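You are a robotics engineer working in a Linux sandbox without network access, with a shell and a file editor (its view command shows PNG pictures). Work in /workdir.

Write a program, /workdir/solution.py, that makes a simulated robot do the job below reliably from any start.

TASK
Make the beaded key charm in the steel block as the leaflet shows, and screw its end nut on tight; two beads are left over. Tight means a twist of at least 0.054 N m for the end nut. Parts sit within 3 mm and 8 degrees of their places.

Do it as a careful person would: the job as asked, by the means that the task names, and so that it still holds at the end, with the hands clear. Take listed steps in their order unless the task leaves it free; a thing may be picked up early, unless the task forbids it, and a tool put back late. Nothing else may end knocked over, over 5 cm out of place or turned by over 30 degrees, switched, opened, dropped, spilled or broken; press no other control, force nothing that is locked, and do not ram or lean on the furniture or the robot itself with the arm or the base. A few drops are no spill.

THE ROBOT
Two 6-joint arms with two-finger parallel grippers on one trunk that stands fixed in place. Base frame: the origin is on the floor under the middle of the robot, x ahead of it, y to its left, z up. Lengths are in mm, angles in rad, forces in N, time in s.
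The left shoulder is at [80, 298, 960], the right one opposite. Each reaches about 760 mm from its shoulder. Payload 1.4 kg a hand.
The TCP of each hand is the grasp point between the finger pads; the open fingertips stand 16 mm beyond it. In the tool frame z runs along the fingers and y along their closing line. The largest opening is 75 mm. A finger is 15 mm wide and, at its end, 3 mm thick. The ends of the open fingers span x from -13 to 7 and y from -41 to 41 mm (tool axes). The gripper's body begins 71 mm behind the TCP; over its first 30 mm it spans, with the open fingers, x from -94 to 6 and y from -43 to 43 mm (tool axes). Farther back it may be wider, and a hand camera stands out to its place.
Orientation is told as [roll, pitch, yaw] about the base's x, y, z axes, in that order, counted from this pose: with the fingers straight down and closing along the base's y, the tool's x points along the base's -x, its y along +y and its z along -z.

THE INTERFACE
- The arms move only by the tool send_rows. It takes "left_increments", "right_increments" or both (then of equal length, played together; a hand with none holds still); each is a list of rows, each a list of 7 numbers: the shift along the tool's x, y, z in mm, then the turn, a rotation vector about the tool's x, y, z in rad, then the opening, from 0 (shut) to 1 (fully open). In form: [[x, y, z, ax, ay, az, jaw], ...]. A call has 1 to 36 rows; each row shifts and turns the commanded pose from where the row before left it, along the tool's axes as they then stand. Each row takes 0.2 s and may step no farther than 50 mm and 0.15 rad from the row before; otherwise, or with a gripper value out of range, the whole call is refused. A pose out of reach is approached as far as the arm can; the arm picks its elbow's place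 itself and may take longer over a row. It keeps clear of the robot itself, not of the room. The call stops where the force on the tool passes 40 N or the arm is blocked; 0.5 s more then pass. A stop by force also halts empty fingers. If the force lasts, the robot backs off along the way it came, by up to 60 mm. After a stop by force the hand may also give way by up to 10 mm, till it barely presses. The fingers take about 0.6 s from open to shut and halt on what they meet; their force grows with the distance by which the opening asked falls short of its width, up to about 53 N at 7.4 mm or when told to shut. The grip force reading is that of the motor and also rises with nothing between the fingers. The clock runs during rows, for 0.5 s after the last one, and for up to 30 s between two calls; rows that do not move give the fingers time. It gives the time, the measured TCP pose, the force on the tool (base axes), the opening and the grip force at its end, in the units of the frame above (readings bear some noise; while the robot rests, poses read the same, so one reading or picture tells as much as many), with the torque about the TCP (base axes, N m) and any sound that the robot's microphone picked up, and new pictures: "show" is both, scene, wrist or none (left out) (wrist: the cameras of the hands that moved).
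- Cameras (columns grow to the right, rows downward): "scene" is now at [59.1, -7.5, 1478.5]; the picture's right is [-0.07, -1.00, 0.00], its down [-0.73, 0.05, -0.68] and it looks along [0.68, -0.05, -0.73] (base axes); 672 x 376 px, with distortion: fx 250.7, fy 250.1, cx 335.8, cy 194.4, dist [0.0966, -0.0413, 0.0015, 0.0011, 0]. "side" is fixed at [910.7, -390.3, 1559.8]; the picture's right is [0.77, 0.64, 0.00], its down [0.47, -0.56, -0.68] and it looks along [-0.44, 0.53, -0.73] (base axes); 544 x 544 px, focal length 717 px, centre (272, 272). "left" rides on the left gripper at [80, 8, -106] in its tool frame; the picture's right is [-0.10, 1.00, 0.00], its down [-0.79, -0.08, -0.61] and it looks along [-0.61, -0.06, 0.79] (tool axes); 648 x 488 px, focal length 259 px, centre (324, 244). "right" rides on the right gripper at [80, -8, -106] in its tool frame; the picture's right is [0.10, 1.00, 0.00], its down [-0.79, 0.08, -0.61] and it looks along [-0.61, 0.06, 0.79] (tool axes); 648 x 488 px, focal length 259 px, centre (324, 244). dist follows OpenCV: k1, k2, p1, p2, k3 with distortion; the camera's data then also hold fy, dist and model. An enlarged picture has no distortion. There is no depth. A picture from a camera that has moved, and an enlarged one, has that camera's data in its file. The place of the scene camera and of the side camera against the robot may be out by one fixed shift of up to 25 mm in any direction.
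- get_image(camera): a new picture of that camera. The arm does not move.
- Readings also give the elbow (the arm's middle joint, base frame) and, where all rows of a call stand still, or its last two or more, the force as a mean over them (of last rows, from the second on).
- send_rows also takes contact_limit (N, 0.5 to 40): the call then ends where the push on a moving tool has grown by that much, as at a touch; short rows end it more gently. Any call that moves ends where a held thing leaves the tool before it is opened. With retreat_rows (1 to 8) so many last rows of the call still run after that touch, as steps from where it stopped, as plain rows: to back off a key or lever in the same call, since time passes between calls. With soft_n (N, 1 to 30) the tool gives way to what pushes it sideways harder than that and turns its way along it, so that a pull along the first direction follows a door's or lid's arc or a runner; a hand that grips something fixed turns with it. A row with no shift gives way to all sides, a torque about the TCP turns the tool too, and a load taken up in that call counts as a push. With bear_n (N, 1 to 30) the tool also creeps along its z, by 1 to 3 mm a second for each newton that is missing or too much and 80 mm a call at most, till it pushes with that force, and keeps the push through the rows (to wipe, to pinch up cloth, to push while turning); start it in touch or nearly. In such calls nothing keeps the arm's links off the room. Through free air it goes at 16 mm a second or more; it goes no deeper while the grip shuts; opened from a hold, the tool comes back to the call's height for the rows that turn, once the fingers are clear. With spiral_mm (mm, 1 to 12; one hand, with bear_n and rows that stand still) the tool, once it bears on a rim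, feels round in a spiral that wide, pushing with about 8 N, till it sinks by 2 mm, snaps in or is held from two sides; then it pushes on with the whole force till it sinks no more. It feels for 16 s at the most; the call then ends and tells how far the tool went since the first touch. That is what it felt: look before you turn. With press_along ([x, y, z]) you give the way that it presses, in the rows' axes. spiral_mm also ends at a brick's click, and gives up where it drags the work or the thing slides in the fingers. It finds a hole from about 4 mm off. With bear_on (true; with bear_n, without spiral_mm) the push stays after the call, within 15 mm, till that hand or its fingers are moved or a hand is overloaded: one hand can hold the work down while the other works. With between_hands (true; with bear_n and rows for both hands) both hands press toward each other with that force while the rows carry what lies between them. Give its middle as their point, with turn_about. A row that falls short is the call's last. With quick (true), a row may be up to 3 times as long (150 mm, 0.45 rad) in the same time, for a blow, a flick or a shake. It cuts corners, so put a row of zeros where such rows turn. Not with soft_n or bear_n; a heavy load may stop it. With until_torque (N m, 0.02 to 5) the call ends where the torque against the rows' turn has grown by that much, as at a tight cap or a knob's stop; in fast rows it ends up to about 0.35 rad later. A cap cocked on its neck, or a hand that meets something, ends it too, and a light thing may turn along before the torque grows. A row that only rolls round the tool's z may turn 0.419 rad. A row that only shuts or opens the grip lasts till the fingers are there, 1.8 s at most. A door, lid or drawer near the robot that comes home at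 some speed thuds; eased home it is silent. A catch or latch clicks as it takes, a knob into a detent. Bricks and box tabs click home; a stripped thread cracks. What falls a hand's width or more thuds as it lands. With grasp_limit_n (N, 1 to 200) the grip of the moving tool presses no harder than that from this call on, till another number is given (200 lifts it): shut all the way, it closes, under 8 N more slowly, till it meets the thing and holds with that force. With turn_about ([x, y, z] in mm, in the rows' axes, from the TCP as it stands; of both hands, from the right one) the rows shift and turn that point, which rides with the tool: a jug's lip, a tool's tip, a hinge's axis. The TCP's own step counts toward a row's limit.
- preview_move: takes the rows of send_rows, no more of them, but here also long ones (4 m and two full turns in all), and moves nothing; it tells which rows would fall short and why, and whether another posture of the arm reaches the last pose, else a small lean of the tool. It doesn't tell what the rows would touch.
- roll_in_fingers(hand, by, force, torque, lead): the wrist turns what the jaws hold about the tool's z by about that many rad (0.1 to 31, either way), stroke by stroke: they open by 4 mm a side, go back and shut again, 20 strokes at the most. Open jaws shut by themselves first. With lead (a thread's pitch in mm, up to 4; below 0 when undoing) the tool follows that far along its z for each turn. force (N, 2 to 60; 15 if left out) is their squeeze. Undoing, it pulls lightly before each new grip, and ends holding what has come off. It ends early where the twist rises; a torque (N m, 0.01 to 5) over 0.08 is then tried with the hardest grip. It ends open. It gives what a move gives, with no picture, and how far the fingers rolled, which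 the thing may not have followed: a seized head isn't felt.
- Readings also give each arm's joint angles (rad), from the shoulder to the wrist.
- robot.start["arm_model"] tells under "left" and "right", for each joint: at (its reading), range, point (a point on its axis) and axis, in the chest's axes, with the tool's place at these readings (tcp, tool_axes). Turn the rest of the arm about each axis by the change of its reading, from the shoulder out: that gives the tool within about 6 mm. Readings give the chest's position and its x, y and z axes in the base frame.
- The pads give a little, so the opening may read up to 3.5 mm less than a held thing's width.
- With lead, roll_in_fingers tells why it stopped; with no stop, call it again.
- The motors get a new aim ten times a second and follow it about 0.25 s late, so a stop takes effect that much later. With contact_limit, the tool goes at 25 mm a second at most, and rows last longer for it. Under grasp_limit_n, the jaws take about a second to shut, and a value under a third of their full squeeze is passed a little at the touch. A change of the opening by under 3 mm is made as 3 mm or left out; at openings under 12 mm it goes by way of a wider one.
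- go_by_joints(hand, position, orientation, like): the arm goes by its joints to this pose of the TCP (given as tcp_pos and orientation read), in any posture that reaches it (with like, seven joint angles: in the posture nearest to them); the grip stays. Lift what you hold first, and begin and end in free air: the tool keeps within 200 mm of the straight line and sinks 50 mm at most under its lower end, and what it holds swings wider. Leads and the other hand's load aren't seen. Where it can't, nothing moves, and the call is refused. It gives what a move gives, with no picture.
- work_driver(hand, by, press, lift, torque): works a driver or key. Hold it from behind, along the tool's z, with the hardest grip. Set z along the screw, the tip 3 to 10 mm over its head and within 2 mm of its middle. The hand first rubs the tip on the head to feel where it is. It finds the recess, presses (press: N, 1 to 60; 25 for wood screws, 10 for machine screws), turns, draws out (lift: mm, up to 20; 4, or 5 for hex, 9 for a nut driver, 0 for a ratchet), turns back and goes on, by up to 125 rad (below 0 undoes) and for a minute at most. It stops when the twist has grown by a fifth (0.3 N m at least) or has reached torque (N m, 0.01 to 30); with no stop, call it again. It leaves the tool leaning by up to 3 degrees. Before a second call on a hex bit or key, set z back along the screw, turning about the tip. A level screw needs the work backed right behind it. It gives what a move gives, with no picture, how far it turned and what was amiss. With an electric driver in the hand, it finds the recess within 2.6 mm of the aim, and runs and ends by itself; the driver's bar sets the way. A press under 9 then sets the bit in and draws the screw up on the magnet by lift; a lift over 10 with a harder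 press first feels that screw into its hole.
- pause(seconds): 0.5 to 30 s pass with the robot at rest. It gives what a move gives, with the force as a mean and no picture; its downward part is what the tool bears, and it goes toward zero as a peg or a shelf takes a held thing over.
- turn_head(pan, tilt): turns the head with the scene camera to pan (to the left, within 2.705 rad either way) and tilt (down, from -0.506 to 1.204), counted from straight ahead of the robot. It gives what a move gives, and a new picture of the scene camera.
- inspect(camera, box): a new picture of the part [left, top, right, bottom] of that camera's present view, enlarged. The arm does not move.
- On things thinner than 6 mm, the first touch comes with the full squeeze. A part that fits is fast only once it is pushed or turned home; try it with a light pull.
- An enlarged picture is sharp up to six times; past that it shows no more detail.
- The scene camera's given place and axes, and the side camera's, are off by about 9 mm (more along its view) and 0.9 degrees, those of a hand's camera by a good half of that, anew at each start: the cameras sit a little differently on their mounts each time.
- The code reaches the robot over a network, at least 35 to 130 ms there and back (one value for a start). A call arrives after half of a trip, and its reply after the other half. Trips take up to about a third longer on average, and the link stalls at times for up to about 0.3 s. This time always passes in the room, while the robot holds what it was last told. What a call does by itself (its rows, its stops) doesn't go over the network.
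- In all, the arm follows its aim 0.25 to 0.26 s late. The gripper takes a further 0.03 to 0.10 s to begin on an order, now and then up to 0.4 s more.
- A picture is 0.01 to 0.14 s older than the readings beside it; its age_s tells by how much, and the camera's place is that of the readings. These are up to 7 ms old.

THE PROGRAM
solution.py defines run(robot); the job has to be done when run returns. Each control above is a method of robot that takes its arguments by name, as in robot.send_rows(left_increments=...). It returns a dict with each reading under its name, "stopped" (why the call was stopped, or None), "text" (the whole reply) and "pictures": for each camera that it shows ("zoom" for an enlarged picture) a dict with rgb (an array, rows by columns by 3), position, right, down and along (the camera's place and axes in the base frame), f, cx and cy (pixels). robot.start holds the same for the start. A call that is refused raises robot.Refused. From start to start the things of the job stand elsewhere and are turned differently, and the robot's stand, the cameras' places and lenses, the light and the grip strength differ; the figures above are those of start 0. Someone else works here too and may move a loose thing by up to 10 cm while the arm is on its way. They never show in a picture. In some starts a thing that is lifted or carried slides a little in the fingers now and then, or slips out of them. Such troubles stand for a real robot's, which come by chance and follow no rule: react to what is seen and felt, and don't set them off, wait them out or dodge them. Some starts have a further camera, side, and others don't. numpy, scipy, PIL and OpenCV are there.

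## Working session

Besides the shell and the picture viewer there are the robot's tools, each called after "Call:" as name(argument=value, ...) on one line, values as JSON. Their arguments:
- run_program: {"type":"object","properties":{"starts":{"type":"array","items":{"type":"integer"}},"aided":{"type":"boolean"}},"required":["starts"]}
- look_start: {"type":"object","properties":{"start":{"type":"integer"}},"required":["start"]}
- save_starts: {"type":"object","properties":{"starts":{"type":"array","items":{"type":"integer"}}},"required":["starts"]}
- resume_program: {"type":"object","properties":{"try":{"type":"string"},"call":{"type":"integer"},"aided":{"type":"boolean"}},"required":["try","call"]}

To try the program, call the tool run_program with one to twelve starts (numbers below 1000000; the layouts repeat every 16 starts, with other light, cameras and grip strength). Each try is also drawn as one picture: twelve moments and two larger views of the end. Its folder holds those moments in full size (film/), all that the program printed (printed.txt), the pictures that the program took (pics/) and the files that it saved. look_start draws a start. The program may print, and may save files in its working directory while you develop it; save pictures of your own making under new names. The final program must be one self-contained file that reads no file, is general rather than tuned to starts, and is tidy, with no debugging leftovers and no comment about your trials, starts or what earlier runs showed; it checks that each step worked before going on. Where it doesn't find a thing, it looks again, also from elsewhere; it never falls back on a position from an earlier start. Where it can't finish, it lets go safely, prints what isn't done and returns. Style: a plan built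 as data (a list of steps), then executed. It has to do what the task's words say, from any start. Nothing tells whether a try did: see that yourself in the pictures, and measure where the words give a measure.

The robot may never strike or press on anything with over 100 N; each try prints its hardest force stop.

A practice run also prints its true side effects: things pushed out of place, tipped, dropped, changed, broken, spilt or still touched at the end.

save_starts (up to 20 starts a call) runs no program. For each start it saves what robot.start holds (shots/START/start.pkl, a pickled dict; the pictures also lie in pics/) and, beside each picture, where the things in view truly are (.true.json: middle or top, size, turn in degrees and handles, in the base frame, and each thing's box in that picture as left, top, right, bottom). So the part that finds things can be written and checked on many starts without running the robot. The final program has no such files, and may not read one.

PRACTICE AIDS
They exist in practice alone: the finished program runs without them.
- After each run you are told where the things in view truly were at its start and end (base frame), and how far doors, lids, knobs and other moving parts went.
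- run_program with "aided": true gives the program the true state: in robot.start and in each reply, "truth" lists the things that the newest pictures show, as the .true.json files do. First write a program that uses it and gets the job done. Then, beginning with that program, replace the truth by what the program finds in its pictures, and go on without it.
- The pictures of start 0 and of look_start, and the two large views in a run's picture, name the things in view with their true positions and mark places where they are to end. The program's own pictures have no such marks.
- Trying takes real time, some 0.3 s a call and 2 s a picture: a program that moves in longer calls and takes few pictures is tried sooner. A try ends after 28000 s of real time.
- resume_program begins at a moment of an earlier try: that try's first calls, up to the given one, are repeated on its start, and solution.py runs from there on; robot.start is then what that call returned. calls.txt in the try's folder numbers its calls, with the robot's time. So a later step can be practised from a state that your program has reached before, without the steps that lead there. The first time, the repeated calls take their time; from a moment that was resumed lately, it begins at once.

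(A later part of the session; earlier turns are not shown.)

```bash
cd /workdir; cat src/30_things.py src/40_survey.py src/50_calibration.py
```

```text
# ---------------------------------------------------------------------------------- the things of the job

BLOCK_SIZE, BOARD_SIZE = (80.0, 60.0, 28.0), (150.0, 130.0, 6.0)
STAND = np.array([-40.0, 37.0, 22.0])
BORE, NUT_BORE = 2.55, 2.2
SLOT = mouth(rectangle(17, 5, BLOCK_SIZE[2]), 1, 1.0, 2.0)
BLOCK = Shape([prism(*BLOCK_SIZE[:2], 0, BLOCK_SIZE[2])],
              creases([rectangle(*BLOCK_SIZE[:2], z) for z in (0, BLOCK_SIZE[2])], 1.0, 4.0) + [SLOT], 4.0)
BLOCK_TOP = Shape([rectangle(*BLOCK_SIZE)], [SLOT], 5.0)
BOARD = Shape([prism(142, 122, BOARD_SIZE[2] - 1, BOARD_SIZE[2])], step=6.0, dark=True)


def on_table(x, y, yaw):
    return Pose([x, y, TABLE], about(2, yaw))


def slid(pose, step):
    """A pose shifted by step[:2] on the table and turned by step[2] about the vertical."""
    return Pose(pose.p + [step[0], step[1], 0], about(2, step[2]) @ pose.R)


def hole(end, height, sides=32):
    return mouth(ring(BORE if sides > 6 else 2.3, end * (height / 2 - 0.8), sides), end)


def chamfered(radius, height, flat, band, sides=32):
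    """A bead with a straight band round its middle and a chamfer from there to each flat end."""
    rings = [ring(r, z, sides) for r, z in ((flat, -height / 2), (radius, -band / 2), (radius, band / 2), (flat, height / 2))]
    return Shape([np.concatenate(rings)], creases(rings, 0.6) + [hole(end, height, sides) for end in (1, -1)])


def ball(radius, height):
    angles = np.linspace(-1, 1, 11) * np.arcsin(height / 2 / radius)
    return Shape([lathe(radius * np.stack([np.cos(angles), np.sin(angles)], 1))], [hole(end, height) for end in (1, -1)])


def directions(step, limit):
    """Evenly spread directions, up to limit degrees from the vertical."""
    return np.array([hand(yaw, rad(tilt))[:, 2] * -1 for tilt in np.arange(0, limit + 1, step)
                     for yaw in np.linspace(0, 2 * np.pi, max(1, round(360 / step * np.sin(rad(tilt)))), endpoint=False)])


@dataclass(eq=False)
class Kind:
    """A kind of part. Its z axis is the one that runs up the rod; width is what the fingers close on.

    The outline of a rounded one hardly tells how it is turned. slack is how far it can slide down in the fingers.
    """
    name: str
    shape: Shape
    width: float
    height: float
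    colour: tuple
    rounded: bool = False
    faceted: bool = False
    one_way: bool = False
    slack: float = 0.0

    @property
    def points(self):
        return self.shape.points

    @property
    def thinnest(self):
        return min(self.width, self.height)

    @property
    def middle(self):
        return 48 * UP * (self is BAR)

    @property
    def balls(self):
        """Balls that take it in: x, y, z, radius."""
        if self is BAR:
            return np.array([(0, 0, z, 9 if z < 10 else 3) for z in range(-8, 114, 12)], float)
        return np.array([(0, 0, 0, norm(self.points).max())])

    @cached_property
    def turns(self):
        """All ways in which it may be turned, as far as they look different."""
        axes = swing(UP, unit(directions(12.85, 180 if self.one_way else 90) + [1e-6, 0, 0]))
        return (axes[:, None] @ about(2, rad(np.arange(0, 60, 15) if self.faceted else [0]))).reshape(-1, 3, 3)


NUT_PROFILE = [(5, -7.5), (7, -6.2), (8, -3.6), (8, 2.5), (7, 5.3), (4.7, 6.8), (2.5, 7.5)]
BRASS = Kind('brass spacer bead', chamfered(8, 10, 6, 6), 15.5, 10, (0.17, -0.52, -0.25))
BIRCH = Kind('round birch bead', ball(10.5, 18), 20.5, 18, (0.15, -0.26, -0.15), rounded=True)
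TEAL = Kind('teal faceted bead', chamfered(10, 17, 6.5, 9, 6), 20, 17, (-0.82, 0.07, -0.55), faceted=True)
WHITE = Kind('white disc bead', chamfered(12.5, 11, 10.5, 7), 24.5, 11, (-0.03, 0.02, 0.3))
RED = Kind('round red bead', ball(9.5, 16), 18.5, 16, (0.95, 0.05, -0.8), rounded=True)
WALNUT = Kind('walnut barrel bead', chamfered(8, 20, 5.5, 15), 15.5, 20, (0.26, -0.15, -1.0))
BLUE = Kind('round blue bead', ball(10, 17), 19.5, 17, (-0.31, 0.58, -0.65), rounded=True)
YELLOW = Kind('yellow faceted bead', chamfered(9, 15, 5.8, 8, 6), 18, 15, (0.21, -1.06, -0.35), faceted=True)
NUT = Kind('end nut', Shape([lathe(NUT_PROFILE)], [mouth(ring(NUT_BORE, -6.7), -1)]), 15.5, 15, (0, 0, -0.2),
           rounded=True, one_way=True)

ROD, TAB, COLLAR, THREAD = 113.0, 15.7, 3.0, 7.0
PITCH, THREAD_TURNS, NUT_ENDS = 0.7, 6, 0.7


def rod(low, high=ROD):
    """The bar's rod between two heights over the underside of its collar."""
    return lathe([(2, low), (2, high - 1), (1.2, high)], 16)


def bar_shape(length):
    """The bar's tab with its eye, its collar and so much of its rod."""
    tab = np.array([rectangle(width, 4, z) for width, z in ((10, -TAB), (16, 3 - TAB), (16, 0))])
    corners = [Edges.along(tab[:, k], np.sign(tab[0, k]) * EYE[:2]) for k in range(4)]
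    eye = [Edges.along(ring(3.6, 2 * face)[:, [0, 2, 1]] - 8.3 * UP, face * EYE[1]) for face in (1, -1)]
    collar = [ring(radius, z) for radius, z in ((8, 0), (8, COLLAR - 0.6), (7.4, COLLAR))]
    return Shape([np.concatenate(tab), np.concatenate(collar), rod(COLLAR, length)], corners + eye + creases(collar, 0.6))


def slot_rim(chamfer, facing):
    """The inner (facing -1) or outer (1) rim of the slot's mouth; it bounds the dark on the far or the near side."""
    path = rectangle(16.6 + 2 * chamfer, 4.7 + 2 * chamfer, chamfer - 0.4)
    return Edges.along(path, facing * unit(np.cross(UP, np.diff(path, axis=0)))[:, None], 1.0, True, 0.5)


BAR = Kind('charm bar', bar_shape(ROD), 4, ROD + TAB, (0, 0, 0), one_way=True, slack=65)
BAR_FOOT = bar_shape(30)
STANDING_BAR = Shape(BAR.shape.solids[1:], step=2.0)
LYING_BAR = Shape(BAR.shape.solids, step=3.0)
OPEN_SLOT = Shape([], [slot_rim(0, -1), slot_rim(0.4, 1)])
SEATED_BAR = Shape(BAR_FOOT.solids[1:])

BEADS = [BRASS, BIRCH, TEAL, WHITE, RED, WALNUT, BRASS]
CHARM = [BAR, *BEADS, NUT]
LEFT_OVER = [BLUE, YELLOW]


# ---------------------------------------------------------------------------------- the survey

PLAN_AXES = about(2, np.pi / 2) @ DOWNWARD


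def find_flat(view, top, shape, near, reach, boards):
    """The block or a board within reach mm of a place, from its top face: shape, pose and match. None if not there."""
    plan = view.patch(near + top.points[:, 2].max() * UP, 2 * np.array(reach) + 200, 0.35, PLAN_AXES)
    plan = plan.without([pose.place(prism(*BOARD_SIZE[:2], 0, BOARD_SIZE[2])) for _, pose, _ in boards], 4)
    scores, poses = search(plan, top, Pose(near, about(2, rad(np.arange(0, 180, 4)))), reach)
    start = poses[scores.argmax()]
    sight = unit(start.p - view.pose.p)
    x, (found,) = fit([(view, shape)], lambda x: [slid(start, x).moved(x[3] * sight)], (5, 5, 0.1, 40), (5, 4, 2.5, 1.5))
    seen = found.support(slid(start, x).moved(x[3] * sight)) > 0.33 * max(found.length, 100)
    return (shape, slid(start, x), found) if seen else None


def find_landmarks(view, middle, block_near=None):
    """The block and both boards; at first the block is sought between the boards. None unless all three are there."""
    boards = []
    for _ in range(2):
        board = find_flat(view, BOARD, BOARD, middle, (480, 280), boards)
        if board is None:
            return None
        boards.append(board)
    near = (boards[0][1].p + boards[1][1].p) / 2 if block_near is None else block_near
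    block = find_flat(view, BLOCK_TOP, BLOCK, near, (120, 120), boards)
    return block and [block, *boards]


LEAFLET_CORNERS = np.array([(40, 210, 130), (0, 210, 0), (0, -210, 0), (40, -210, 130)], float)
LEAFLET = Shape([], [Edges.along(LEAFLET_CORNERS, -EYE[0], 1.0, True, 6.0)], 6.0)


def find_leaflet(view, block):
    """The pose of the middle of the leaflet's foot; None if no leaflet stands near."""
    middle = block.p + [200, 0, 0]
    plan = view.patch(middle + [100, 0, 0], (1000, 700), 0.6, PLAN_AXES)
    scores, poses = search(plan, LEAFLET, Pose(middle, about(2, rad(np.arange(-35, 36, 1.5)))), 160)
    start = poses[scores.argmax()]
    x, (found,) = fit([(view, LEAFLET)], lambda x: [slid(start, x)], (5, 5, 0.03), (4, 2.5))
    return slid(start, x) if found.weight.sum() > 0.3 * found.length else None


@dataclass
class Spot:
    """Something about as round and as large as a bead."""
    view: View
    place: np.ndarray
    roundness: float
    colour: np.ndarray


def colour_at(view, place, grey):
    """Redness, blueness and brightness round a place, against the colour grey of the table."""
    u, v = grid(*[np.linspace(-5, 5, 9) * view.scale(place)] * 2)
    red, green, blue = np.log((np.median(sample(view.rgb, view.project(place) + np.stack([u, v], 1)), 0) + 10) / (grey + 10))
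    return np.array([red - green, blue - green, (red + green + blue) / 3])


def colour_misfit(kind, colour):
    """How unlike a kind a colour is; about 1 for the right kind."""
    wanted = np.array(kind.colour)
    return norm((colour - wanted) / np.r_[0.07 + 0.17 * np.abs(wanted[:2]), 0.35])


def gleam(view):
    """How evenly the picture, at a pixel to the mm, brightens toward each pixel: near 1 on a shiny ball, 0.5 on a line."""
    du, dv, level = view.slopes
    slope = np.stack([du[..., 0], dv[..., 0]], -1) / level[..., None]
    slope /= norm(slope)[..., None] + 0.03
    v, u = np.mgrid[-7:8, -7:8]
    distance = np.hypot(u, v)
    weight = ((distance > 1.5) & (distance < 6.5)) / np.maximum(distance, 1) ** 2
    return -sum(cv2.filter2D(slope[..., k], -1, way * weight) for k, way in enumerate((u, v))) / (weight * distance).sum()


def round_spots(view, grey, room):
    patch = view.patch(view.on_level(np.array(view.free.shape[::-1]) / 2, TABLE), 520, 1.0)
    evidence = np.pad(patch.evidence[0], ((0, 0), (16, 16), (16, 16)))
    height, width = patch.free.shape
    best = np.zeros((height, width), np.float32)
    for radius in np.arange(6.5, 14, 0.75):
        total = np.zeros_like(best)
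        for k in range(DIRECTIONS):
            u, v = np.round(16 + radius * about(2, 2 * np.pi * k / DIRECTIONS)[:2, 0]).astype(int)
            total += evidence[k, v:v + height, u:u + width]
        best = np.maximum(best, total / DIRECTIONS)
    best += np.maximum(cv2.dilate(gleam(patch), np.ones((7, 7))) - 0.5, 0)
    best = cv2.GaussianBlur(best, (0, 0), 0.8) * cv2.erode(patch.free, np.ones((13, 13)))
    v, u = np.nonzero((best == cv2.dilate(best, np.ones((15, 15)))) & (best > 0.07))
    places = room.on_ground(patch, np.stack([u, v], 1), 8)
    return [Spot(view, place, roundness, colour_at(view, place, grey)) for place, roundness in zip(places, best[v, u])]


def distinct(spots):
    kept = []
    for spot in sorted(spots, key=lambda s: -s.roundness):
        if all(norm(spot.place - other.place) > 12 for other in kept):
            kept.append(spot)
    return kept[:30]


def find_thread(view, tip, reach):
    """The likeliest places for the rod's tip within reach mm of a guess, from the ribs of its thread over the smooth shaft."""
    sight = unit(tip - view.pose.p)
    right = unit(np.cross(sight, UP))
    base = tip - THREAD * UP + 2 * np.cross(right, UP)
    patch = view.patch(base, (2 * reach + 10, 2 * reach + 44), 8, np.stack([right, np.cross(sight, right), sight], 1))
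    across = patch.scale(base)
    along = across * norm(sight[:2])
    grey = cv2.GaussianBlur(np.log(patch.rgb.mean(-1) + 25), (0, 0), 0.2 * across, sigmaY=0.5)
    ribs = np.abs(grey - cv2.GaussianBlur(grey, (1, 0), 0, sigmaY=0.3 * along))
    ribs = np.log(np.clip(cv2.GaussianBlur(ribs, (1, 0), 0, sigmaY=0.2 * along) / 0.004, 1, 10))
    ribs[cv2.erode(patch.free, np.ones((9, 5))) == 0] = 0.8

    def mean(image, middle, width, top, bottom):
        shift = np.float32([[1, 0, -middle * across], [0, 1, -(top + bottom) / 2 * along]])
        return cv2.warpAffine(cv2.blur(image, (int(width * across) | 1, int((bottom - top) * along) | 1)), shift, image.shape[::-1])

    score = (mean(ribs, 0, 3.6, -5.5, 0) - mean(ribs, 0, 3, 0, 8) + (mean(ribs, 0, 3.6, -1.5, 0) - mean(ribs, 0, 3, 0, 1.5)) / 2
             + sum(1.5 * mean(patch.evidence[0, 0], side, 0.6, 0, 14) for side in (-2, 2)))
    (u, v), du, dv = np.round(patch.project(base)).astype(int), int(reach * across), int(reach * along)
    score = score[v - dv:v + dv + 1, u - du:u + du + 1]
    v, u = np.nonzero((score == cv2.dilate(score, np.ones((2 * dv + 1, int(6 * across))))) & (score > 1.6))
    return [tip + right * (u[k] - du) / across - UP * (v[k] - dv) / along for k in np.argsort(-score[v, u])[:3]]


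def find_hole(kind, view, centre):
    """The axes of a rounded part, if the view shows the sharp rim of its dark hole; else None."""
    grey = np.log(cv2.GaussianBlur(view.rgb.mean(-1), (0, 0), 0.15 * view.scale(centre)) + 10)
    axes = directions(3, 180)
    poses = Pose(centre, swing(UP, axes[dot(axes, unit(centre - view.pose.p)) > 0.3]))
    radius, z = NUT_BORE if kind is NUT else BORE, 0.8 - kind.height / 2
    inside, outside = (view.project(poses.place(ring(*rim, 16))) for rim in ((radius - 0.5, z), (radius + 0.5, z - 0.4)))
    step = np.percentile((sample(grey, outside) - sample(grey, inside)) * sample(view.free, inside), 30, axis=1)
    return poses.R[step.argmax()] if step.max() > 0.3 else None


def find_standing_bar(views, boards):
    """The pose of the bar if it is in the stand, which is on one of the boards, toward one end or the other; else None."""
    upright = swing(UP, directions(3, 9))
    stands = [board @ Pose(STAND * [end, end, 1]) for board in boards for end in (1, -1)]
    found = [(observe([view], STANDING_BAR, Pose(stand.p, upright), 7, 0.02, 1), stand)
             for stand in stands for view in views if view.shows([stand.p, stand.p + 50 * UP]).all()]
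    seen, stand = max(found, key=lambda option: option[0].score, default=(None, None))
    return stand if seen and seen.quality[0] > 0.35 and seen.score > 35 else None


def lying(yaw, spin, tilt=93):
    return about(2, rad(yaw)) @ about(1, rad(tilt)) @ about(2, rad(spin))


def find_fallen_bar(view, before, middle):
    """The rough pose of a bar that lies on the table in one view and did not in an earlier one; None if there is none."""
    plan, old = (v.patch(middle + 9 * UP, (1100, 560), 0.7, PLAN_AXES) for v in (view, before))
    known = np.array([cv2.dilate(evidence, np.ones((3, 3))) for evidence in old.evidence[0]])
    plan.evidence = np.minimum(plan.evidence, np.maximum(plan.evidence - np.maximum(known, 0), 0))
    scores, poses = search(plan, LYING_BAR, Pose(middle + 9 * UP, lying(np.arange(0, 360, 2), 90)), (500, 230))
    return poses[scores.argmax()] if scores.max() > 15 else None


def identify(spots, kinds, ruled_out):
    """Which spot is which of the kinds: for each, how it is seen, or None."""
    cost, found = np.zeros((len(kinds), len(spots) + len(kinds))), {}
    for k, kind in enumerate(kinds):
        for s, spot in enumerate(spots):
            misfit = colour_misfit(kind, spot.colour)
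            if misfit < 3.5 and not any(other is kind and norm(place - spot.place) < 15 for other, place in ruled_out):
                if (kind, s) not in found:
                    found[kind, s] = observe([spot.view], kind.shape, Pose(spot.place, kind.turns), 3, tries=2)
                cost[k, s] = min(0.05 * misfit ** 2 + 0.25 - found[kind, s].quality[0] - spot.roundness, 0)
    return [found[kinds[k], s] if cost[k, s] < 0 else None for k, s in zip(*linear_sum_assignment(cost))]


# ---------------------------------------------------------------------------------- measuring the robot

FINGER_OUTLINE = np.array([(-32.1, 38.3, -19.7), (-17.9, 38, -0.3), (-5.7, 38.3, 16), (6.1, 38.3, 16), (6.1, 40.2, 15.9),
                           (8.2, 44.8, -15), (10.2, 52.6, -36)])
OPEN_FINGERS = Shape([], [Edges.along((FINGER_OUTLINE * [1, s, 1])[::s], unit(EYE[0] - UP), 1.0, True) for s in (1, -1)])
HEAD_SPREAD = np.array([15, 15, 22, 0.016, 0.016, 0.016])
LANDMARK_SPREAD = np.array([40, 40, 0.1])


def find_eye(pictures, given):
    """The camera's pose on the tool, from the open fingers, which stay dark in all of its pictures."""
    view = View.of({**pictures[0], 'rgb': np.max([p['rgb'] for p in pictures], 0)}, given)
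    depths = Pose(np.arange(-16, 17, 4)[:, None] * unit(given.p))
    scores, poses = search(view.patch(np.zeros(3), (170, 100), 1.8), OPEN_FINGERS, depths, 16)
    start = poses[scores.argmax()]
    x, (found,) = fit([(view, OPEN_FINGERS)], lambda x: [start.nudged(x)], (4, 4, 4, 0.003, 0.001, 0.003), (4, 3, 2, 1.5))
    if found.support(start.nudged(x)) < 0.4 * found.length:
        raise Trouble('the fingers are not made out in the pictures')
    return start.nudged(x).inverse() @ given


def beyond_fingers(picture, pose):
    """A whole picture of a hand's camera, without the part where the hand itself is."""
    view = View.of(picture, pose)
    view.free[205:, 120:550] = 0
    return view


def fit_landmarks(view, landmarks, reaches, start=Pose(np.zeros(3))):
    """Matches all landmarks in one picture; start is the motion that takes them to where it shows them."""
    def poses(x):
        moved = start @ view.pose.nudged(x[:6]) @ view.pose.inverse()
        return [moved @ slid(pose, x[6 + 3 * k:9 + 3 * k]) for k, (_, pose) in enumerate(landmarks)]

    spread = np.r_[10, 10, 10, 0.03, 0.03, 0.03, np.tile([1.0, 1.0, 0.005], len(landmarks))]
    x, matches = fit([(view, shape) for shape, _ in landmarks], poses, spread, reaches)
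    return matches, np.array([m.support(pose) for m, pose in zip(matches, poses(x))])


def register(view, landmarks):
    """Matches the landmarks in a hand's picture whose pose is only roughly known."""
    block = landmarks[0][1]
    together = Shape([pose.place(shape.solids[0]) - block.p for shape, pose in landmarks], step=9.0, dark=True)
    pitch, yaw, roll, ahead = grid(rad([-7, 0, 7]), rad([-7, 0, 7]), rad(np.arange(-9, 10, 3)), (-25, 0, 25))
    cameras = view.pose @ Pose(ahead[:, None] * UP, turn(np.stack([pitch, yaw, roll], 1)))
    coarse = view.patch(view.pose.at([0, -150, 300]), (760, 300), 0.45, view.pose.R)
    scores, poses = search(coarse, together, cameras @ view.pose.inverse() @ Pose(block.p), 30)
    tries = [fit_landmarks(view, landmarks, (7, 5, 3, 2, 1.5), poses[k] @ Pose(-block.p)) for k in np.argsort(-scores)[:5]]
    return max(tries, key=lambda t: t[1].sum())


@dataclass
class Sighting:
    """The landmarks as one picture shows them: from the head (side None), or from an arm at the joint angles q."""
    side: str
    q: np.ndarray
    given: Pose
    matches: list


def adjust(sightings, landmarks, arms):
    """The landmarks, the head camera's error and the arms' calibrations that agree best with all sightings."""
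    sides = list(arms)
    sizes = np.cumsum([6, 3 * len(landmarks)] + [len(Calibration.SPREAD)] * len(sides))[:-1]

    def unpack(x):
        head, steps, *errors = np.split(x, sizes)
        placed = [(shape, slid(pose, step)) for (shape, pose), step in zip(landmarks, steps.reshape(-1, 3))]
        return placed, head, {side: Calibration(side, arms[side].eye, e) for side, e in zip(sides, errors)}

    def misses(x):
        placed, head, fitted = unpack(x)
        found = []
        for s in sightings:
            back = (fitted[s.side].camera(s.q) if s.side else s.given.nudged(head)).inverse()
            found.append(np.concatenate([m.misses(m.view.pose @ back @ pose) for m, (_, pose) in zip(s.matches, placed)]))
        return found

    weights = [np.concatenate([m.weight for m in s.matches]) / 50 for s in sightings]
    spread = np.concatenate([HEAD_SPREAD, np.tile(LANDMARK_SPREAD, len(landmarks))] + [Calibration.SPREAD] * len(sides))
    x = np.zeros(len(spread))
    for noise in (20, 6, 2, 1, 1):
        x = solve(lambda x: np.concatenate(misses(x)), np.concatenate(weights), x, spread, noise, rounds=1)
    return *unpack(x), np.array([(w * (np.abs(m) < 1.5)).sum() for m, w in zip(misses(x), weights)])
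```

```bash
cd /workdir; cat src/60_room.py src/70_arm.py
```

```text
# ---------------------------------------------------------------------------------- what is where

# Across a finger, from its tip back: z, least x, greatest x, thickness (tool axes).
FINGER = np.array([(16, -5.7, 6.1, 2.5), (10, -11, 6.5, 3), (3, -17, 7, 4), (-5, -24, 7.5, 5), (-15, -34, 8, 6.5),
                   (-28, -49, 9.5, 12), (-42, -72, 11, 18), (-56, -95, 12, 26), (-70, -95, 12, 30)], float)
# The rest of the hand as balls: x, y, z, radius.
HAND = np.array([(x, y, -88, 20) for x in (-80, -55, -30, -5) for y in (-40, 0, 40)]
                + [(-44, 0, z, 34) for z in (-120, -150, -180)] + [(x, 0, -122, 16) for x in (5, 30, 55)]
                + [(86, y, -117, 19) for y in (-8, 8)], float)
LINK_RADIUS = 42.0
# The robot's trunk, shoulders and neck as prisms, and how far to each side of the block the table is clear.
TRUNK = [[0, 0, 0, 190, 400, 0, 885], [40, 0, 0, 20, 300, 75, 1040], [0, 0, 0, 0, 0, 70, 2000]]
CLEAR_WIDTH = 585.0


def finger_points(rows, opening, side, step):
    return np.array([(x, side * (opening / 2 + y), z) for z, low, high, thickness in rows
                     for x in np.linspace(low, high, int((high - low) / step(z)) + 2) for y in (0, thickness)])


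def finger_solids(opening, side):
    return [finger_points(rows, opening, side, lambda z: 100) for rows in (FINGER[:5], FINGER[4:])]


@lru_cache
def hand_balls(opening):
    fingers = np.concatenate([finger_points(FINGER, opening, side, lambda z: 7 + (16 - z) / 4) for side in (1, -1)])
    return np.concatenate([np.c_[fingers, np.clip(1.5 - fingers[:, 2] / 15, 1.5, 4.5)], HAND])


def gaps(points, prisms):
    """How far points are from prisms that stand on the floor: x, y, heading, half length and width, rounding, top."""
    x, y, angle, length, width, rounding, top = np.asarray(prisms, np.float32).T
    points = points.astype(np.float32)[..., None, :]
    dx, dy = points[..., 0] - x, points[..., 1] - y
    a, b = np.abs(dx * np.cos(angle) + dy * np.sin(angle)) - length, np.abs(dy * np.cos(angle) - dx * np.sin(angle)) - width
    beside = np.hypot(np.maximum(a, 0), np.maximum(b, 0)) + np.minimum(np.maximum(a, b), 0) - rounding
    above = points[..., 2] - top
    return (np.hypot(np.maximum(beside, 0), np.maximum(above, 0)) + np.minimum(np.maximum(beside, above), 0)).min(-1)


def box(pose, length, width, height):
    return [*pose.p[:2], heading(pose.R[:, 0]), length / 2, width / 2, 0, TABLE + height]


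def post(place, radius, top):
    return [*place[:2], 0, 0, 0, radius, top]


@dataclass(eq=False)
class Part:
    """A part on the table, or in a hand (then its pose is in the tool's axes). Of a studied one, the hole is known."""
    kind: Kind
    pose: Pose
    studied: bool = False
    taken_at: Pose = None
    mishaps: int = 0

    def prisms(self):
        if self.kind is BAR:
            return [post(p, 9 if z < 10 else 4, p[2] + 4) for z in range(-12, 114, 10) for p in [self.pose.at(z * UP)]]
        points = self.pose.place(self.kind.points)
        return [post(self.pose.p, norm((points - self.pose.p)[:, :2]).max(), points[:, 2].max())]

    @property
    def standing(self):
        return self.kind is BAR and self.pose.z[2] > 0.9

    @property
    def middle(self):
        return self.pose.at(self.kind.middle)

    def balls(self):
        return np.c_[self.pose.place(self.kind.balls[:, :3]), self.kind.balls[:, 3]]


@dataclass
class Room:
    """The things as they were last seen. stack lists what is in the block, from the bar up."""
    landmarks: list = field(default_factory=list)
    leaflet: Pose = None
    stand: Pose = None
    parts: list = field(default_factory=list)
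    strays: list = field(default_factory=list)
    stack: list = field(default_factory=list)

    @property
    def block(self):
        return self.landmarks[0][1]

    @property
    def seat(self):
        """The bar's pose when it is in the slot."""
        return self.block.moved(BLOCK_SIZE[2] * UP)

    @property
    def beads(self):
        return self.stack[1:len(BEADS) + 1]

    @property
    def filled(self):
        """How high the beads reach over the seat."""
        return COLLAR + sum(kind.height for kind in self.beads)

    def update_landmarks(self, found):
        """Takes over the poses of those landmarks that have been moved."""
        for k, (shape, known) in enumerate(self.landmarks):
            seen = min((pose for other, pose in found if other is shape), key=lambda pose: norm(pose.p - known.p))
            if norm(seen.p - known.p) > 5 or abs(dot(seen.R[:, 0], known.R[:, 1])) > 0.05:
                seen = slid(seen, [0, 0, np.pi * (dot(seen.R[:, 0], known.R[:, 0]) < 0)])
                if self.stand is not None and norm(self.stand.p - known.p) < 70:
                    self.stand = seen @ known.inverse() @ self.stand
                self.landmarks[k] = shape, seen

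    def place_of(self, kind):
        """The pose that the next part will have."""
        height = ROD + NUT_ENDS + THREAD_TURNS * PITCH if kind is NUT else self.filled + kind.height / 2
        return self.seat.moved(UP * height * (kind is not BAR))

    def ground(self, margin=0.0):
        """The table and the boards, these made wider by a margin."""
        size = np.add(BOARD_SIZE, [2 * margin, 2 * margin, 0])
        return [[0, 0, 0, 3000, 3000, 0, TABLE]] + [box(pose, *size) for _, pose in self.landmarks[1:]]

    def level(self, points):
        """The height of the table, board or block under points."""
        flat = points * [1, 1, 0]
        on_board, on_block = (gaps(flat, prisms) for prisms in (self.ground()[1:], [box(self.block, *BLOCK_SIZE)]))
        return TABLE + np.maximum(BOARD_SIZE[2] * (on_board < -1.5), BLOCK_SIZE[2] * (on_block < -4))

    def on_ground(self, view, uv, lift):
        """Where the lines of sight through these pixels pass so high over the table, a board or the block."""
        places = view.on_level(uv, TABLE + lift)
        for height in (TABLE + BOARD_SIZE[2], TABLE + BLOCK_SIZE[2]):
            higher = view.on_level(uv, height + lift)
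            places = np.where((self.level(higher) >= height)[:, None], higher, places)
        return places

    def resting(self, kind, pose):
        """The pose lowered or raised until the part just lies on the ground."""
        points = pose.place(kind.points)
        return pose.moved((self.level(points) - points[..., 2]).max(-1)[..., None] * UP)

    def grounded(self, kind, seen, doubt):
        """Where on the last line of sight a part lies, by its size (good to doubt mm), the other views and the ground."""
        R = seen.poses.R[0]
        for even in (np.sign(R[2, 2]) * UP, unit(R[:, 2] * [1, 1, 0])) * (kind is not BAR):
            if dot(R[:, 2], even) > np.cos(rad(11)):
                R = swing(R[:, 2], even) @ R
        places = Pose(seen.poses.p[-1] + np.arange(-30, 30, 0.25)[:, None] * seen.sights[-1], R)
        off = places.p[:, None] - seen.poses.p
        along = dot(off, seen.sights)
        misfit = ((along / doubt) ** 2 + dot(off, off) - along ** 2).sum(1)
        height = (places.p - self.resting(kind, places).p)[:, 2]
        return places[(misfit + np.minimum((height / 1.2) ** 2, 9)).argmin()]

    def grey(self, views):
        """The colour of the bare table in these views."""
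        x, y = grid(np.arange(-150, 111, 10), np.arange(-400, 401, 10))
        points = self.block.p + np.stack([x, y, 0 * x], 1)
        points = points[gaps(points, self.ground()[1:]) > 12]
        return np.median(np.concatenate([sample(view.rgb, view.project(points))[view.shows(points)] for view in views]), 0)

    def obstacles(self, without=None):
        """All that stands on the ground, the robot's trunk, and fences to both sides."""
        prisms = list(TRUNK)
        if self.landmarks:
            prisms += [[0, self.block.p[1] + (CLEAR_WIDTH + 500) * s, 0, 2000, 500, 0, 2000] for s in (1, -1)]
            prisms.append(box(self.block, *BLOCK_SIZE))
        if not self.parts:
            prisms += [box(pose, *BOARD_SIZE[:2], 150) for _, pose in self.landmarks[1:] if not self.stack]
        if self.leaflet is not None:
            prisms += [box(self.leaflet @ Pose([back + 90, 0, 0]), 180, 430, height)
                       for back, height in ((-3, 30), (5, 90), (22, 160), (42, 290))]
        if self.stand is not None:
            prisms.append(box(self.stand, 32, 16, 18))
        if self.stack:
            prisms += [post(self.seat.p, 2.5, self.seat.p[2] + ROD)]
            heights = self.seat.p[2] + COLLAR + np.cumsum([0] + [kind.height for kind in self.stack[1:]])
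            prisms += [post(self.seat.p, max(kind.width / 2, 8), top) for kind, top in zip(self.stack, heights)]
        prisms += [post(place, 12, TABLE + 26) for place in self.strays]
        return prisms + [prism for part in self.parts if part is not without for prism in part.prisms()]

    def rod_top(self):
        """The upper end of the rod with the beads that are near it; its origin is the rod's tip."""
        solids, low = [], COLLAR - ROD
        for kind in self.beads:
            if low > -45:
                solids += [solid + (low + kind.height / 2) * UP for solid in kind.shape.solids]
            low += kind.height
        return Shape(solids + [rod(max(low, -40), 0)] * (NUT not in self.stack))

    def backdrop(self):
        """The solids that a search of the table has to leave out."""
        solids = [self.seat.place(rectangle(18, 6, 0))]
        if self.leaflet is not None:
            solids.append(self.leaflet.place(np.array([(0, 210, 0), (0, -210, 0), (90, 210, 290), (90, -210, 290)], float)))
        if self.stack:
            solids += [self.seat.place(lathe([(14, 0), (14, self.filled)])), self.seat.place(rod(0))]
        return solids


# ---------------------------------------------------------------------------------- moving an arm

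MOST_ROWS = 36
ROW_SHIFT, ROW_TURN = 38.0, 0.13
JOINT_LAG = np.array([2.0, 5.8, 3.3, 4.0, 4.4, 3.3]) / 1000


def read_pose(reply, side):
    roll, pitch, yaw = reply[side + '_orientation']
    return Pose(reply[side + '_tcp_pos'], about(2, yaw) @ about(1, pitch) @ about(0, roll) @ DOWNWARD)


def zoom_box(lens, uv, least):
    """The box of a camera's picture, of the same shape as the whole, that takes in these pixels."""
    size = np.array(lens['rgb'].shape[1::-1], float)
    share = np.clip(((uv.max(0) - uv.min(0)) / size).max(), least / size[0], 1)
    corner = np.clip((uv.max(0) + uv.min(0) - share * size) / 2, 0, (1 - share) * size)
    return [int(v) for v in np.r_[corner, corner + share * size]]


def around(point, radius):
    return point + radius * np.r_[EYE, -EYE]


class Arm:
    """One arm with its hand and camera. Poses are true ones, unless they are called read or sent."""

    def __init__(self, robot, side, room):
        self.robot, self.side, self.room = robot, side, room
        self.other = self.held = None
        self.failures = []
        picture = robot.start['pictures'][side]
        self.lens = picture
        self.calibration = Calibration(side, read_pose(robot.start, side).inverse() @ camera_pose(picture))
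        self.grey = None
        self.jaw = robot.start[side + '_opening']
        self.note(robot.start)
        self.anchor()

    def note(self, reply):
        self.read = read_pose(reply, self.side)
        self.q = joints_for(self.side, self.read)
        self.opening, self.squeeze = reply[self.side + '_opening'], reply[self.side + '_finger_force']
        self.moment = np.array(reply[self.side + '_moment'])

    def anchor(self):
        """Takes the arm to be commanded to where it is."""
        self.sent, self.target = self.read, self.tool

    @property
    def tool(self):
        return self.calibration.tool(self.q)

    @property
    def camera(self):
        return self.calibration.camera(self.q)

    @property
    def load(self):
        return self.tool @ self.held.pose

    def grips(self, kind):
        return self.squeeze > 2.5 and self.opening > 0.25 * kind.thinnest

    def check_grip(self):
        """Fingers that have lost their squeeze close on the part again if it is still between them."""
        if self.held and not self.grips(self.held.kind):
            self.note(self.robot.pause(seconds=1.5))
            if not self.grips(self.held.kind):
                name, self.held = self.held.kind.name, None
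                raise Trouble(f'the {name} has slipped from the fingers')

    def command(self, path, pace=1.0, still=1, **options):
        """Runs through a list of joint angles, leading each joint by as much as friction holds it back."""
        rows = []
        for before, q in zip([self.q, *path], path):
            start, end = self.sent, tool_at(self.side, q + JOINT_LAG * np.clip((q - before) / 0.003, -1, 1))
            count = int(max(norm(end.p - start.p) / ROW_SHIFT, norm(turn_of(start.R.T @ end.R)) / ROW_TURN) / pace) + 1
            for k in range(1, count + 1):
                pose = start.toward(end, k / count)
                step, self.sent = self.sent.inverse() @ pose, pose
                rows.append([*step.p, *turn_of(step.R)])
            self.target = self.calibration.tool(q)
        rows = [[*map(float, row), float(np.clip(self.jaw / FULL_OPENING, 0, 1))] for row in rows + [[0] * 6] * still]
        for first in range(0, len(rows), MOST_ROWS):
            try:
                reply = self.robot.send_rows(**{self.side + '_increments': rows[first:first + MOST_ROWS]}, **options)
            except self.robot.Refused:
                self.anchor()
                raise
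            self.note(reply)
            stopped = reply['stopped'] or 'out of reach' in reply['text'] and 'it fell short'
            if stopped:
                self.anchor()
            self.check_grip()
            if reply['stopped'] and 'until_torque' in options:
                break
            if stopped:
                raise Trouble(f'the {self.side} arm did not get there: {stopped}')
        return reply

    def reach(self, pose):
        """The joint angles for a pose that the arm is to go to."""
        q = self.calibration.joints(pose)
        if joint_room(q, -1.04) < -0.02:
            raise Trouble(f'the {self.side} arm cannot reach there')
        return q

    def move(self, *poses, **options):
        """Moves straight from pose to pose."""
        path = [self.reach(pose) for pose in poses]
        if self.distance_to_other(np.array(path), self.opening, self.held).min() < 12:
            self.other.park()
        return self.command(path, **options)

    def shift(self, by, **options):
        """Moves straight by so much, or as far that way as the arm can."""
        poses = self.target.moved(np.linspace(1, 0.1, 19)[:, None] * by)
        poses = poses[joint_room(self.calibration.joints(poses), -1.0) > 0]
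        if len(poses):
            self.move(poses[0], **options)

    def steer(self, way=np.zeros(3)):
        """Makes up, in the coming commands, for a share of the tool's present lag, except along the way."""
        lag = self.target.p - self.tool.p
        self.sent = Pose(self.sent.p - 0.3 * (lag - way * dot(lag, way)),
                         turn(0.3 * turn_of(self.tool.R @ self.target.R.T)) @ self.sent.R)

    def settle(self, goal, within):
        """Moves straight to a pose in free air, and again if the tool comes to rest too far from it."""
        for _ in range(4):
            self.move(goal, still=0)
            self.steer()
            if norm(goal.p - self.tool.p) < within and norm(turn_of(goal.R @ self.tool.R.T)) < 0.015:
                break

    def creep(self, goal, way, step, guided=0.0, press=6.5):
        """Goes along the way to the goal in short steps, steered by the readings but for the last guided mm.

        Gives the distance that is left, if something holds the tool back by press mm.
        """
        for _ in range(40):
            left, lag = dot(goal.p - self.tool.p, way), dot(self.target.p - self.tool.p, way)
            if left < 0.8 or lag > press:
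                break
            self.move(goal.moved(way * (lag - left + min(step, left))), still=0)
            if dot(goal.p - self.tool.p, way) > guided:
                self.steer(way)
        return left

    def circle(self, radius, twist):
        """Rubs the held part round its place in two circles, turning it to and fro by twist degrees."""
        middle, angles = self.target, np.linspace(0, 4 * np.pi, 17)
        turned = middle.turned(about(2, rad(twist) * np.sin(1.5 * angles)), self.load.p)
        self.move(*turned.moved(radius * about(2, angles)[..., 0]), middle)

    def open(self, opening):
        self.held, self.jaw = None, min(opening, FULL_OPENING)
        self.command([], still=2)

    def release(self):
        """Opens the fingers and draws them back."""
        self.open(self.opening + 16)
        self.shift(10 * UP - 45 * self.target.z)

    def close(self, force):
        self.jaw = 0.0
        self.command([], still=2, grasp_limit_n=force)

    # ------------------------------------------------------------------ keeping clear

    def balls(self, q, opening, held=None):
        """The forearm, the hand and what it holds as balls, at these joint angles: centres and radii."""
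        local = hand_balls(round(opening))
        local = local if held is None else np.concatenate([local, held.balls()])
        (_, elbow, wrist, flange), _ = arm_chain(self.side, q + self.calibration.offsets)
        links = np.stack([elbow + share * (wrist - elbow) for share in (0, 0.25, 0.5, 0.75, 1)] + [flange], -2)
        return (np.concatenate([self.calibration.tool(q).place(local[:, :3]), links], -2),
                np.r_[local[:, 3], np.full(6, LINK_RADIUS)])

    def clearance(self, q, prisms, opening, held=None):
        centres, radii = self.balls(q, opening, held)
        return (gaps(centres, prisms) - radii).min(-1)

    def distance_to_other(self, q, opening, held=None):
        centres, radii = self.balls(q, opening, held)
        theirs, their_radii = self.other.balls(self.other.q, self.other.opening, self.other.held)
        apart = cdist(centres.reshape(-1, 3), theirs) - their_radii
        return (apart.min(1).reshape(centres.shape[:-1]) - radii).min(-1)

    def back_off(self):
        """Frees a hand that is close to something: what it holds is lifted, clear of the rod; empty fingers draw back."""
        room = self.room
        clearance = self.clearance(self.q, room.ground() + room.obstacles(), self.opening, self.held)
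        if self.held and clearance < 12 + self.held.kind.slack:
            to_tip = room.seat.at(ROD * UP) - self.load.p
            threaded = max(to_tip[2], 0) if room.stack and norm(to_tip[:2]) < 15 else 0
            self.shift(UP * (25 + threaded + self.held.kind.slack), pace=0.4)
        elif clearance < 12:
            self.release()

    def leg(self, start, end):
        """Joint angles from start to end, about a row apart."""
        a, b = tool_at(self.side, start), tool_at(self.side, end)
        size = max(np.abs(end - start).max() / 0.11, norm(b.p - a.p) / 30, norm(turn_of(a.R.T @ b.R)) / 0.11)
        return start + np.linspace(0, 1, int(size) + 2)[1:, None] * (end - start)

    def route(self, end):
        """A path of joint angles to end that keeps clear of everything: straight, or by way of raised poses."""
        prisms, opening = self.room.ground() + self.room.obstacles(), max(self.opening, self.jaw)

        def room_at(q):
            return np.minimum(self.clearance(q, prisms, opening, self.held), self.distance_to_other(q, opening, self.held) - 12)

        def detours(q):
            tool = self.calibration.tool(q)
            up, back = grid((35, 70, 120, 180), (0, 60, 130))
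            outward = unit((tool.p - arm_base(self.side)) * [1, 1, 0])
            raised = self.calibration.joints(tool.moved(up[:, None] * UP - back[:, None] * outward))
            return [q] + list(raised[joint_room(raised) > 0.03])

        ends = [(tool_at(self.side, q).p, room_at(q)) for q in (self.q, end)]
        if ends[1][1] < 0:
            return None

        @lru_cache(None)
        def clear(start, stop):
            path = self.leg(np.array(start), np.array(stop))
            path = np.concatenate([path, (path + np.r_[[start], path[:-1]]) / 2])
            tips = tool_at(self.side, path).p
            needed = np.minimum(16, np.min([room - 1.5 + 0.15 * np.maximum(norm(tips - p) - 35, 0) for p, room in ends], 0))
            return bool((room_at(path) >= needed).all())

        ready = self.calibration.joints(Pose([290, 300 * SIDES[self.side], 1010], hand(0.0, 0.4)))
        routes = [[self.q, a, *via, b, end] for a in detours(self.q) for b in detours(end) for via in ([], [ready])]
        for stops in sorted(routes, key=lambda stops: np.abs(np.diff(stops, axis=0)).max(1).sum()):
            legs = [(a, b) for a, b in zip(stops, stops[1:]) if a is not b]
            if all(clear(tuple(a), tuple(b)) for a, b in legs):
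                return np.concatenate([self.leg(a, b) for a, b in legs])
        return None

    def travel(self, goal, jaw=None, **options):
        """Takes the tool to a pose through free air; the other arm makes way if it has to."""
        end = self.reach(goal)
        self.jaw = self.jaw if jaw is None else jaw
        path = self.route(end)
        if path is None and not self.other.held and not self.other.parked:
            self.other.park()
            path = self.route(end)
        if path is None:
            raise Trouble(f'the {self.side} arm finds no free way')
        reply = self.command(path, **options)
        self.steer()
        return reply

    @property
    def parking(self):
        """Out of the head camera's way; a hand that holds something stays over the table."""
        room, sign = self.room, SIDES[self.side]
        x, z = (room.block.p[0] - 110, 880 + self.held.kind.slack) if self.held else (235, 1000)
        y = min(440, sign * room.block.p[1] + CLEAR_WIDTH - 110) if room.landmarks else 350
        return Pose([x, sign * y, z], DOWNWARD)

    @property
    def parked(self):
        return norm(self.tool.p - self.parking.p) < 40

    def park(self):
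        if not self.parked:
            path = self.route(self.calibration.joints(self.parking))
            if path is None:
                raise Trouble(f'the {self.side} arm finds no free way back')
            self.command(path)

    # ------------------------------------------------------------------ looking

    def faces(self, point):
        """Whether a point is near, and in the part of the picture beyond the fingertips."""
        u, v, depth = self.camera.local(point)
        return 0 < depth < 330 and abs(u / depth) < 0.7 and -0.8 < v / depth < -0.15

    def sees_colour(self, kind, seen):
        """Whether the last view, one of this hand, shows the colour of that kind of part."""
        colour = colour_at(seen.views[-1], seen.poses.p[-1], self.grey)
        return kind is BAR or colour_misfit(kind, colour) < min(3, *(colour_misfit(k, colour) for k in CHARM + LEFT_OVER)) + 2

    def photo(self, points):
        """An enlarged picture of these points, without the hand's own fingers."""
        uv = View.of(self.lens, self.camera).project(points)
        picture = self.robot.inspect(camera=self.side, box=zoom_box(self.lens, uv, 108))['pictures']['zoom']
        fingers = [self.tool.place(solid) for side in (1, -1) for solid in finger_solids(self.opening, side)]
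        return View.of(picture, self.camera).without(fingers, 0.5)


class Head:
    """The head and its camera; error is how that camera truly sits against its given pose."""

    def __init__(self, robot):
        self.robot, self.error = robot, np.zeros(6)
        self.lens = self.aimed = None

    def aim(self, pan, tilt):
        if self.aimed != (pan, tilt):
            self.aimed, self.lens = (pan, tilt), self.robot.turn_head(pan=pan, tilt=tilt)['pictures']['scene']

    @property
    def given(self):
        return camera_pose(self.lens)

    def photo(self, point, width):
        """An enlarged picture round a point; width is that of the view over its distance."""
        lens, pose = self.lens, self.given.nudged(self.error)
        flat = pose.local(point)[:2] / pose.local(point)[2]
        flat = flat * np.polyval([lens['dist'][1], lens['dist'][0], 1], dot(flat, flat))
        part = zoom_box(lens, lens['f'] * flat[None] + [lens['cx'], lens['cy']], width * lens['f'])
        return View.of(self.robot.inspect(camera='scene', box=part)['pictures']['zoom'], pose)
```

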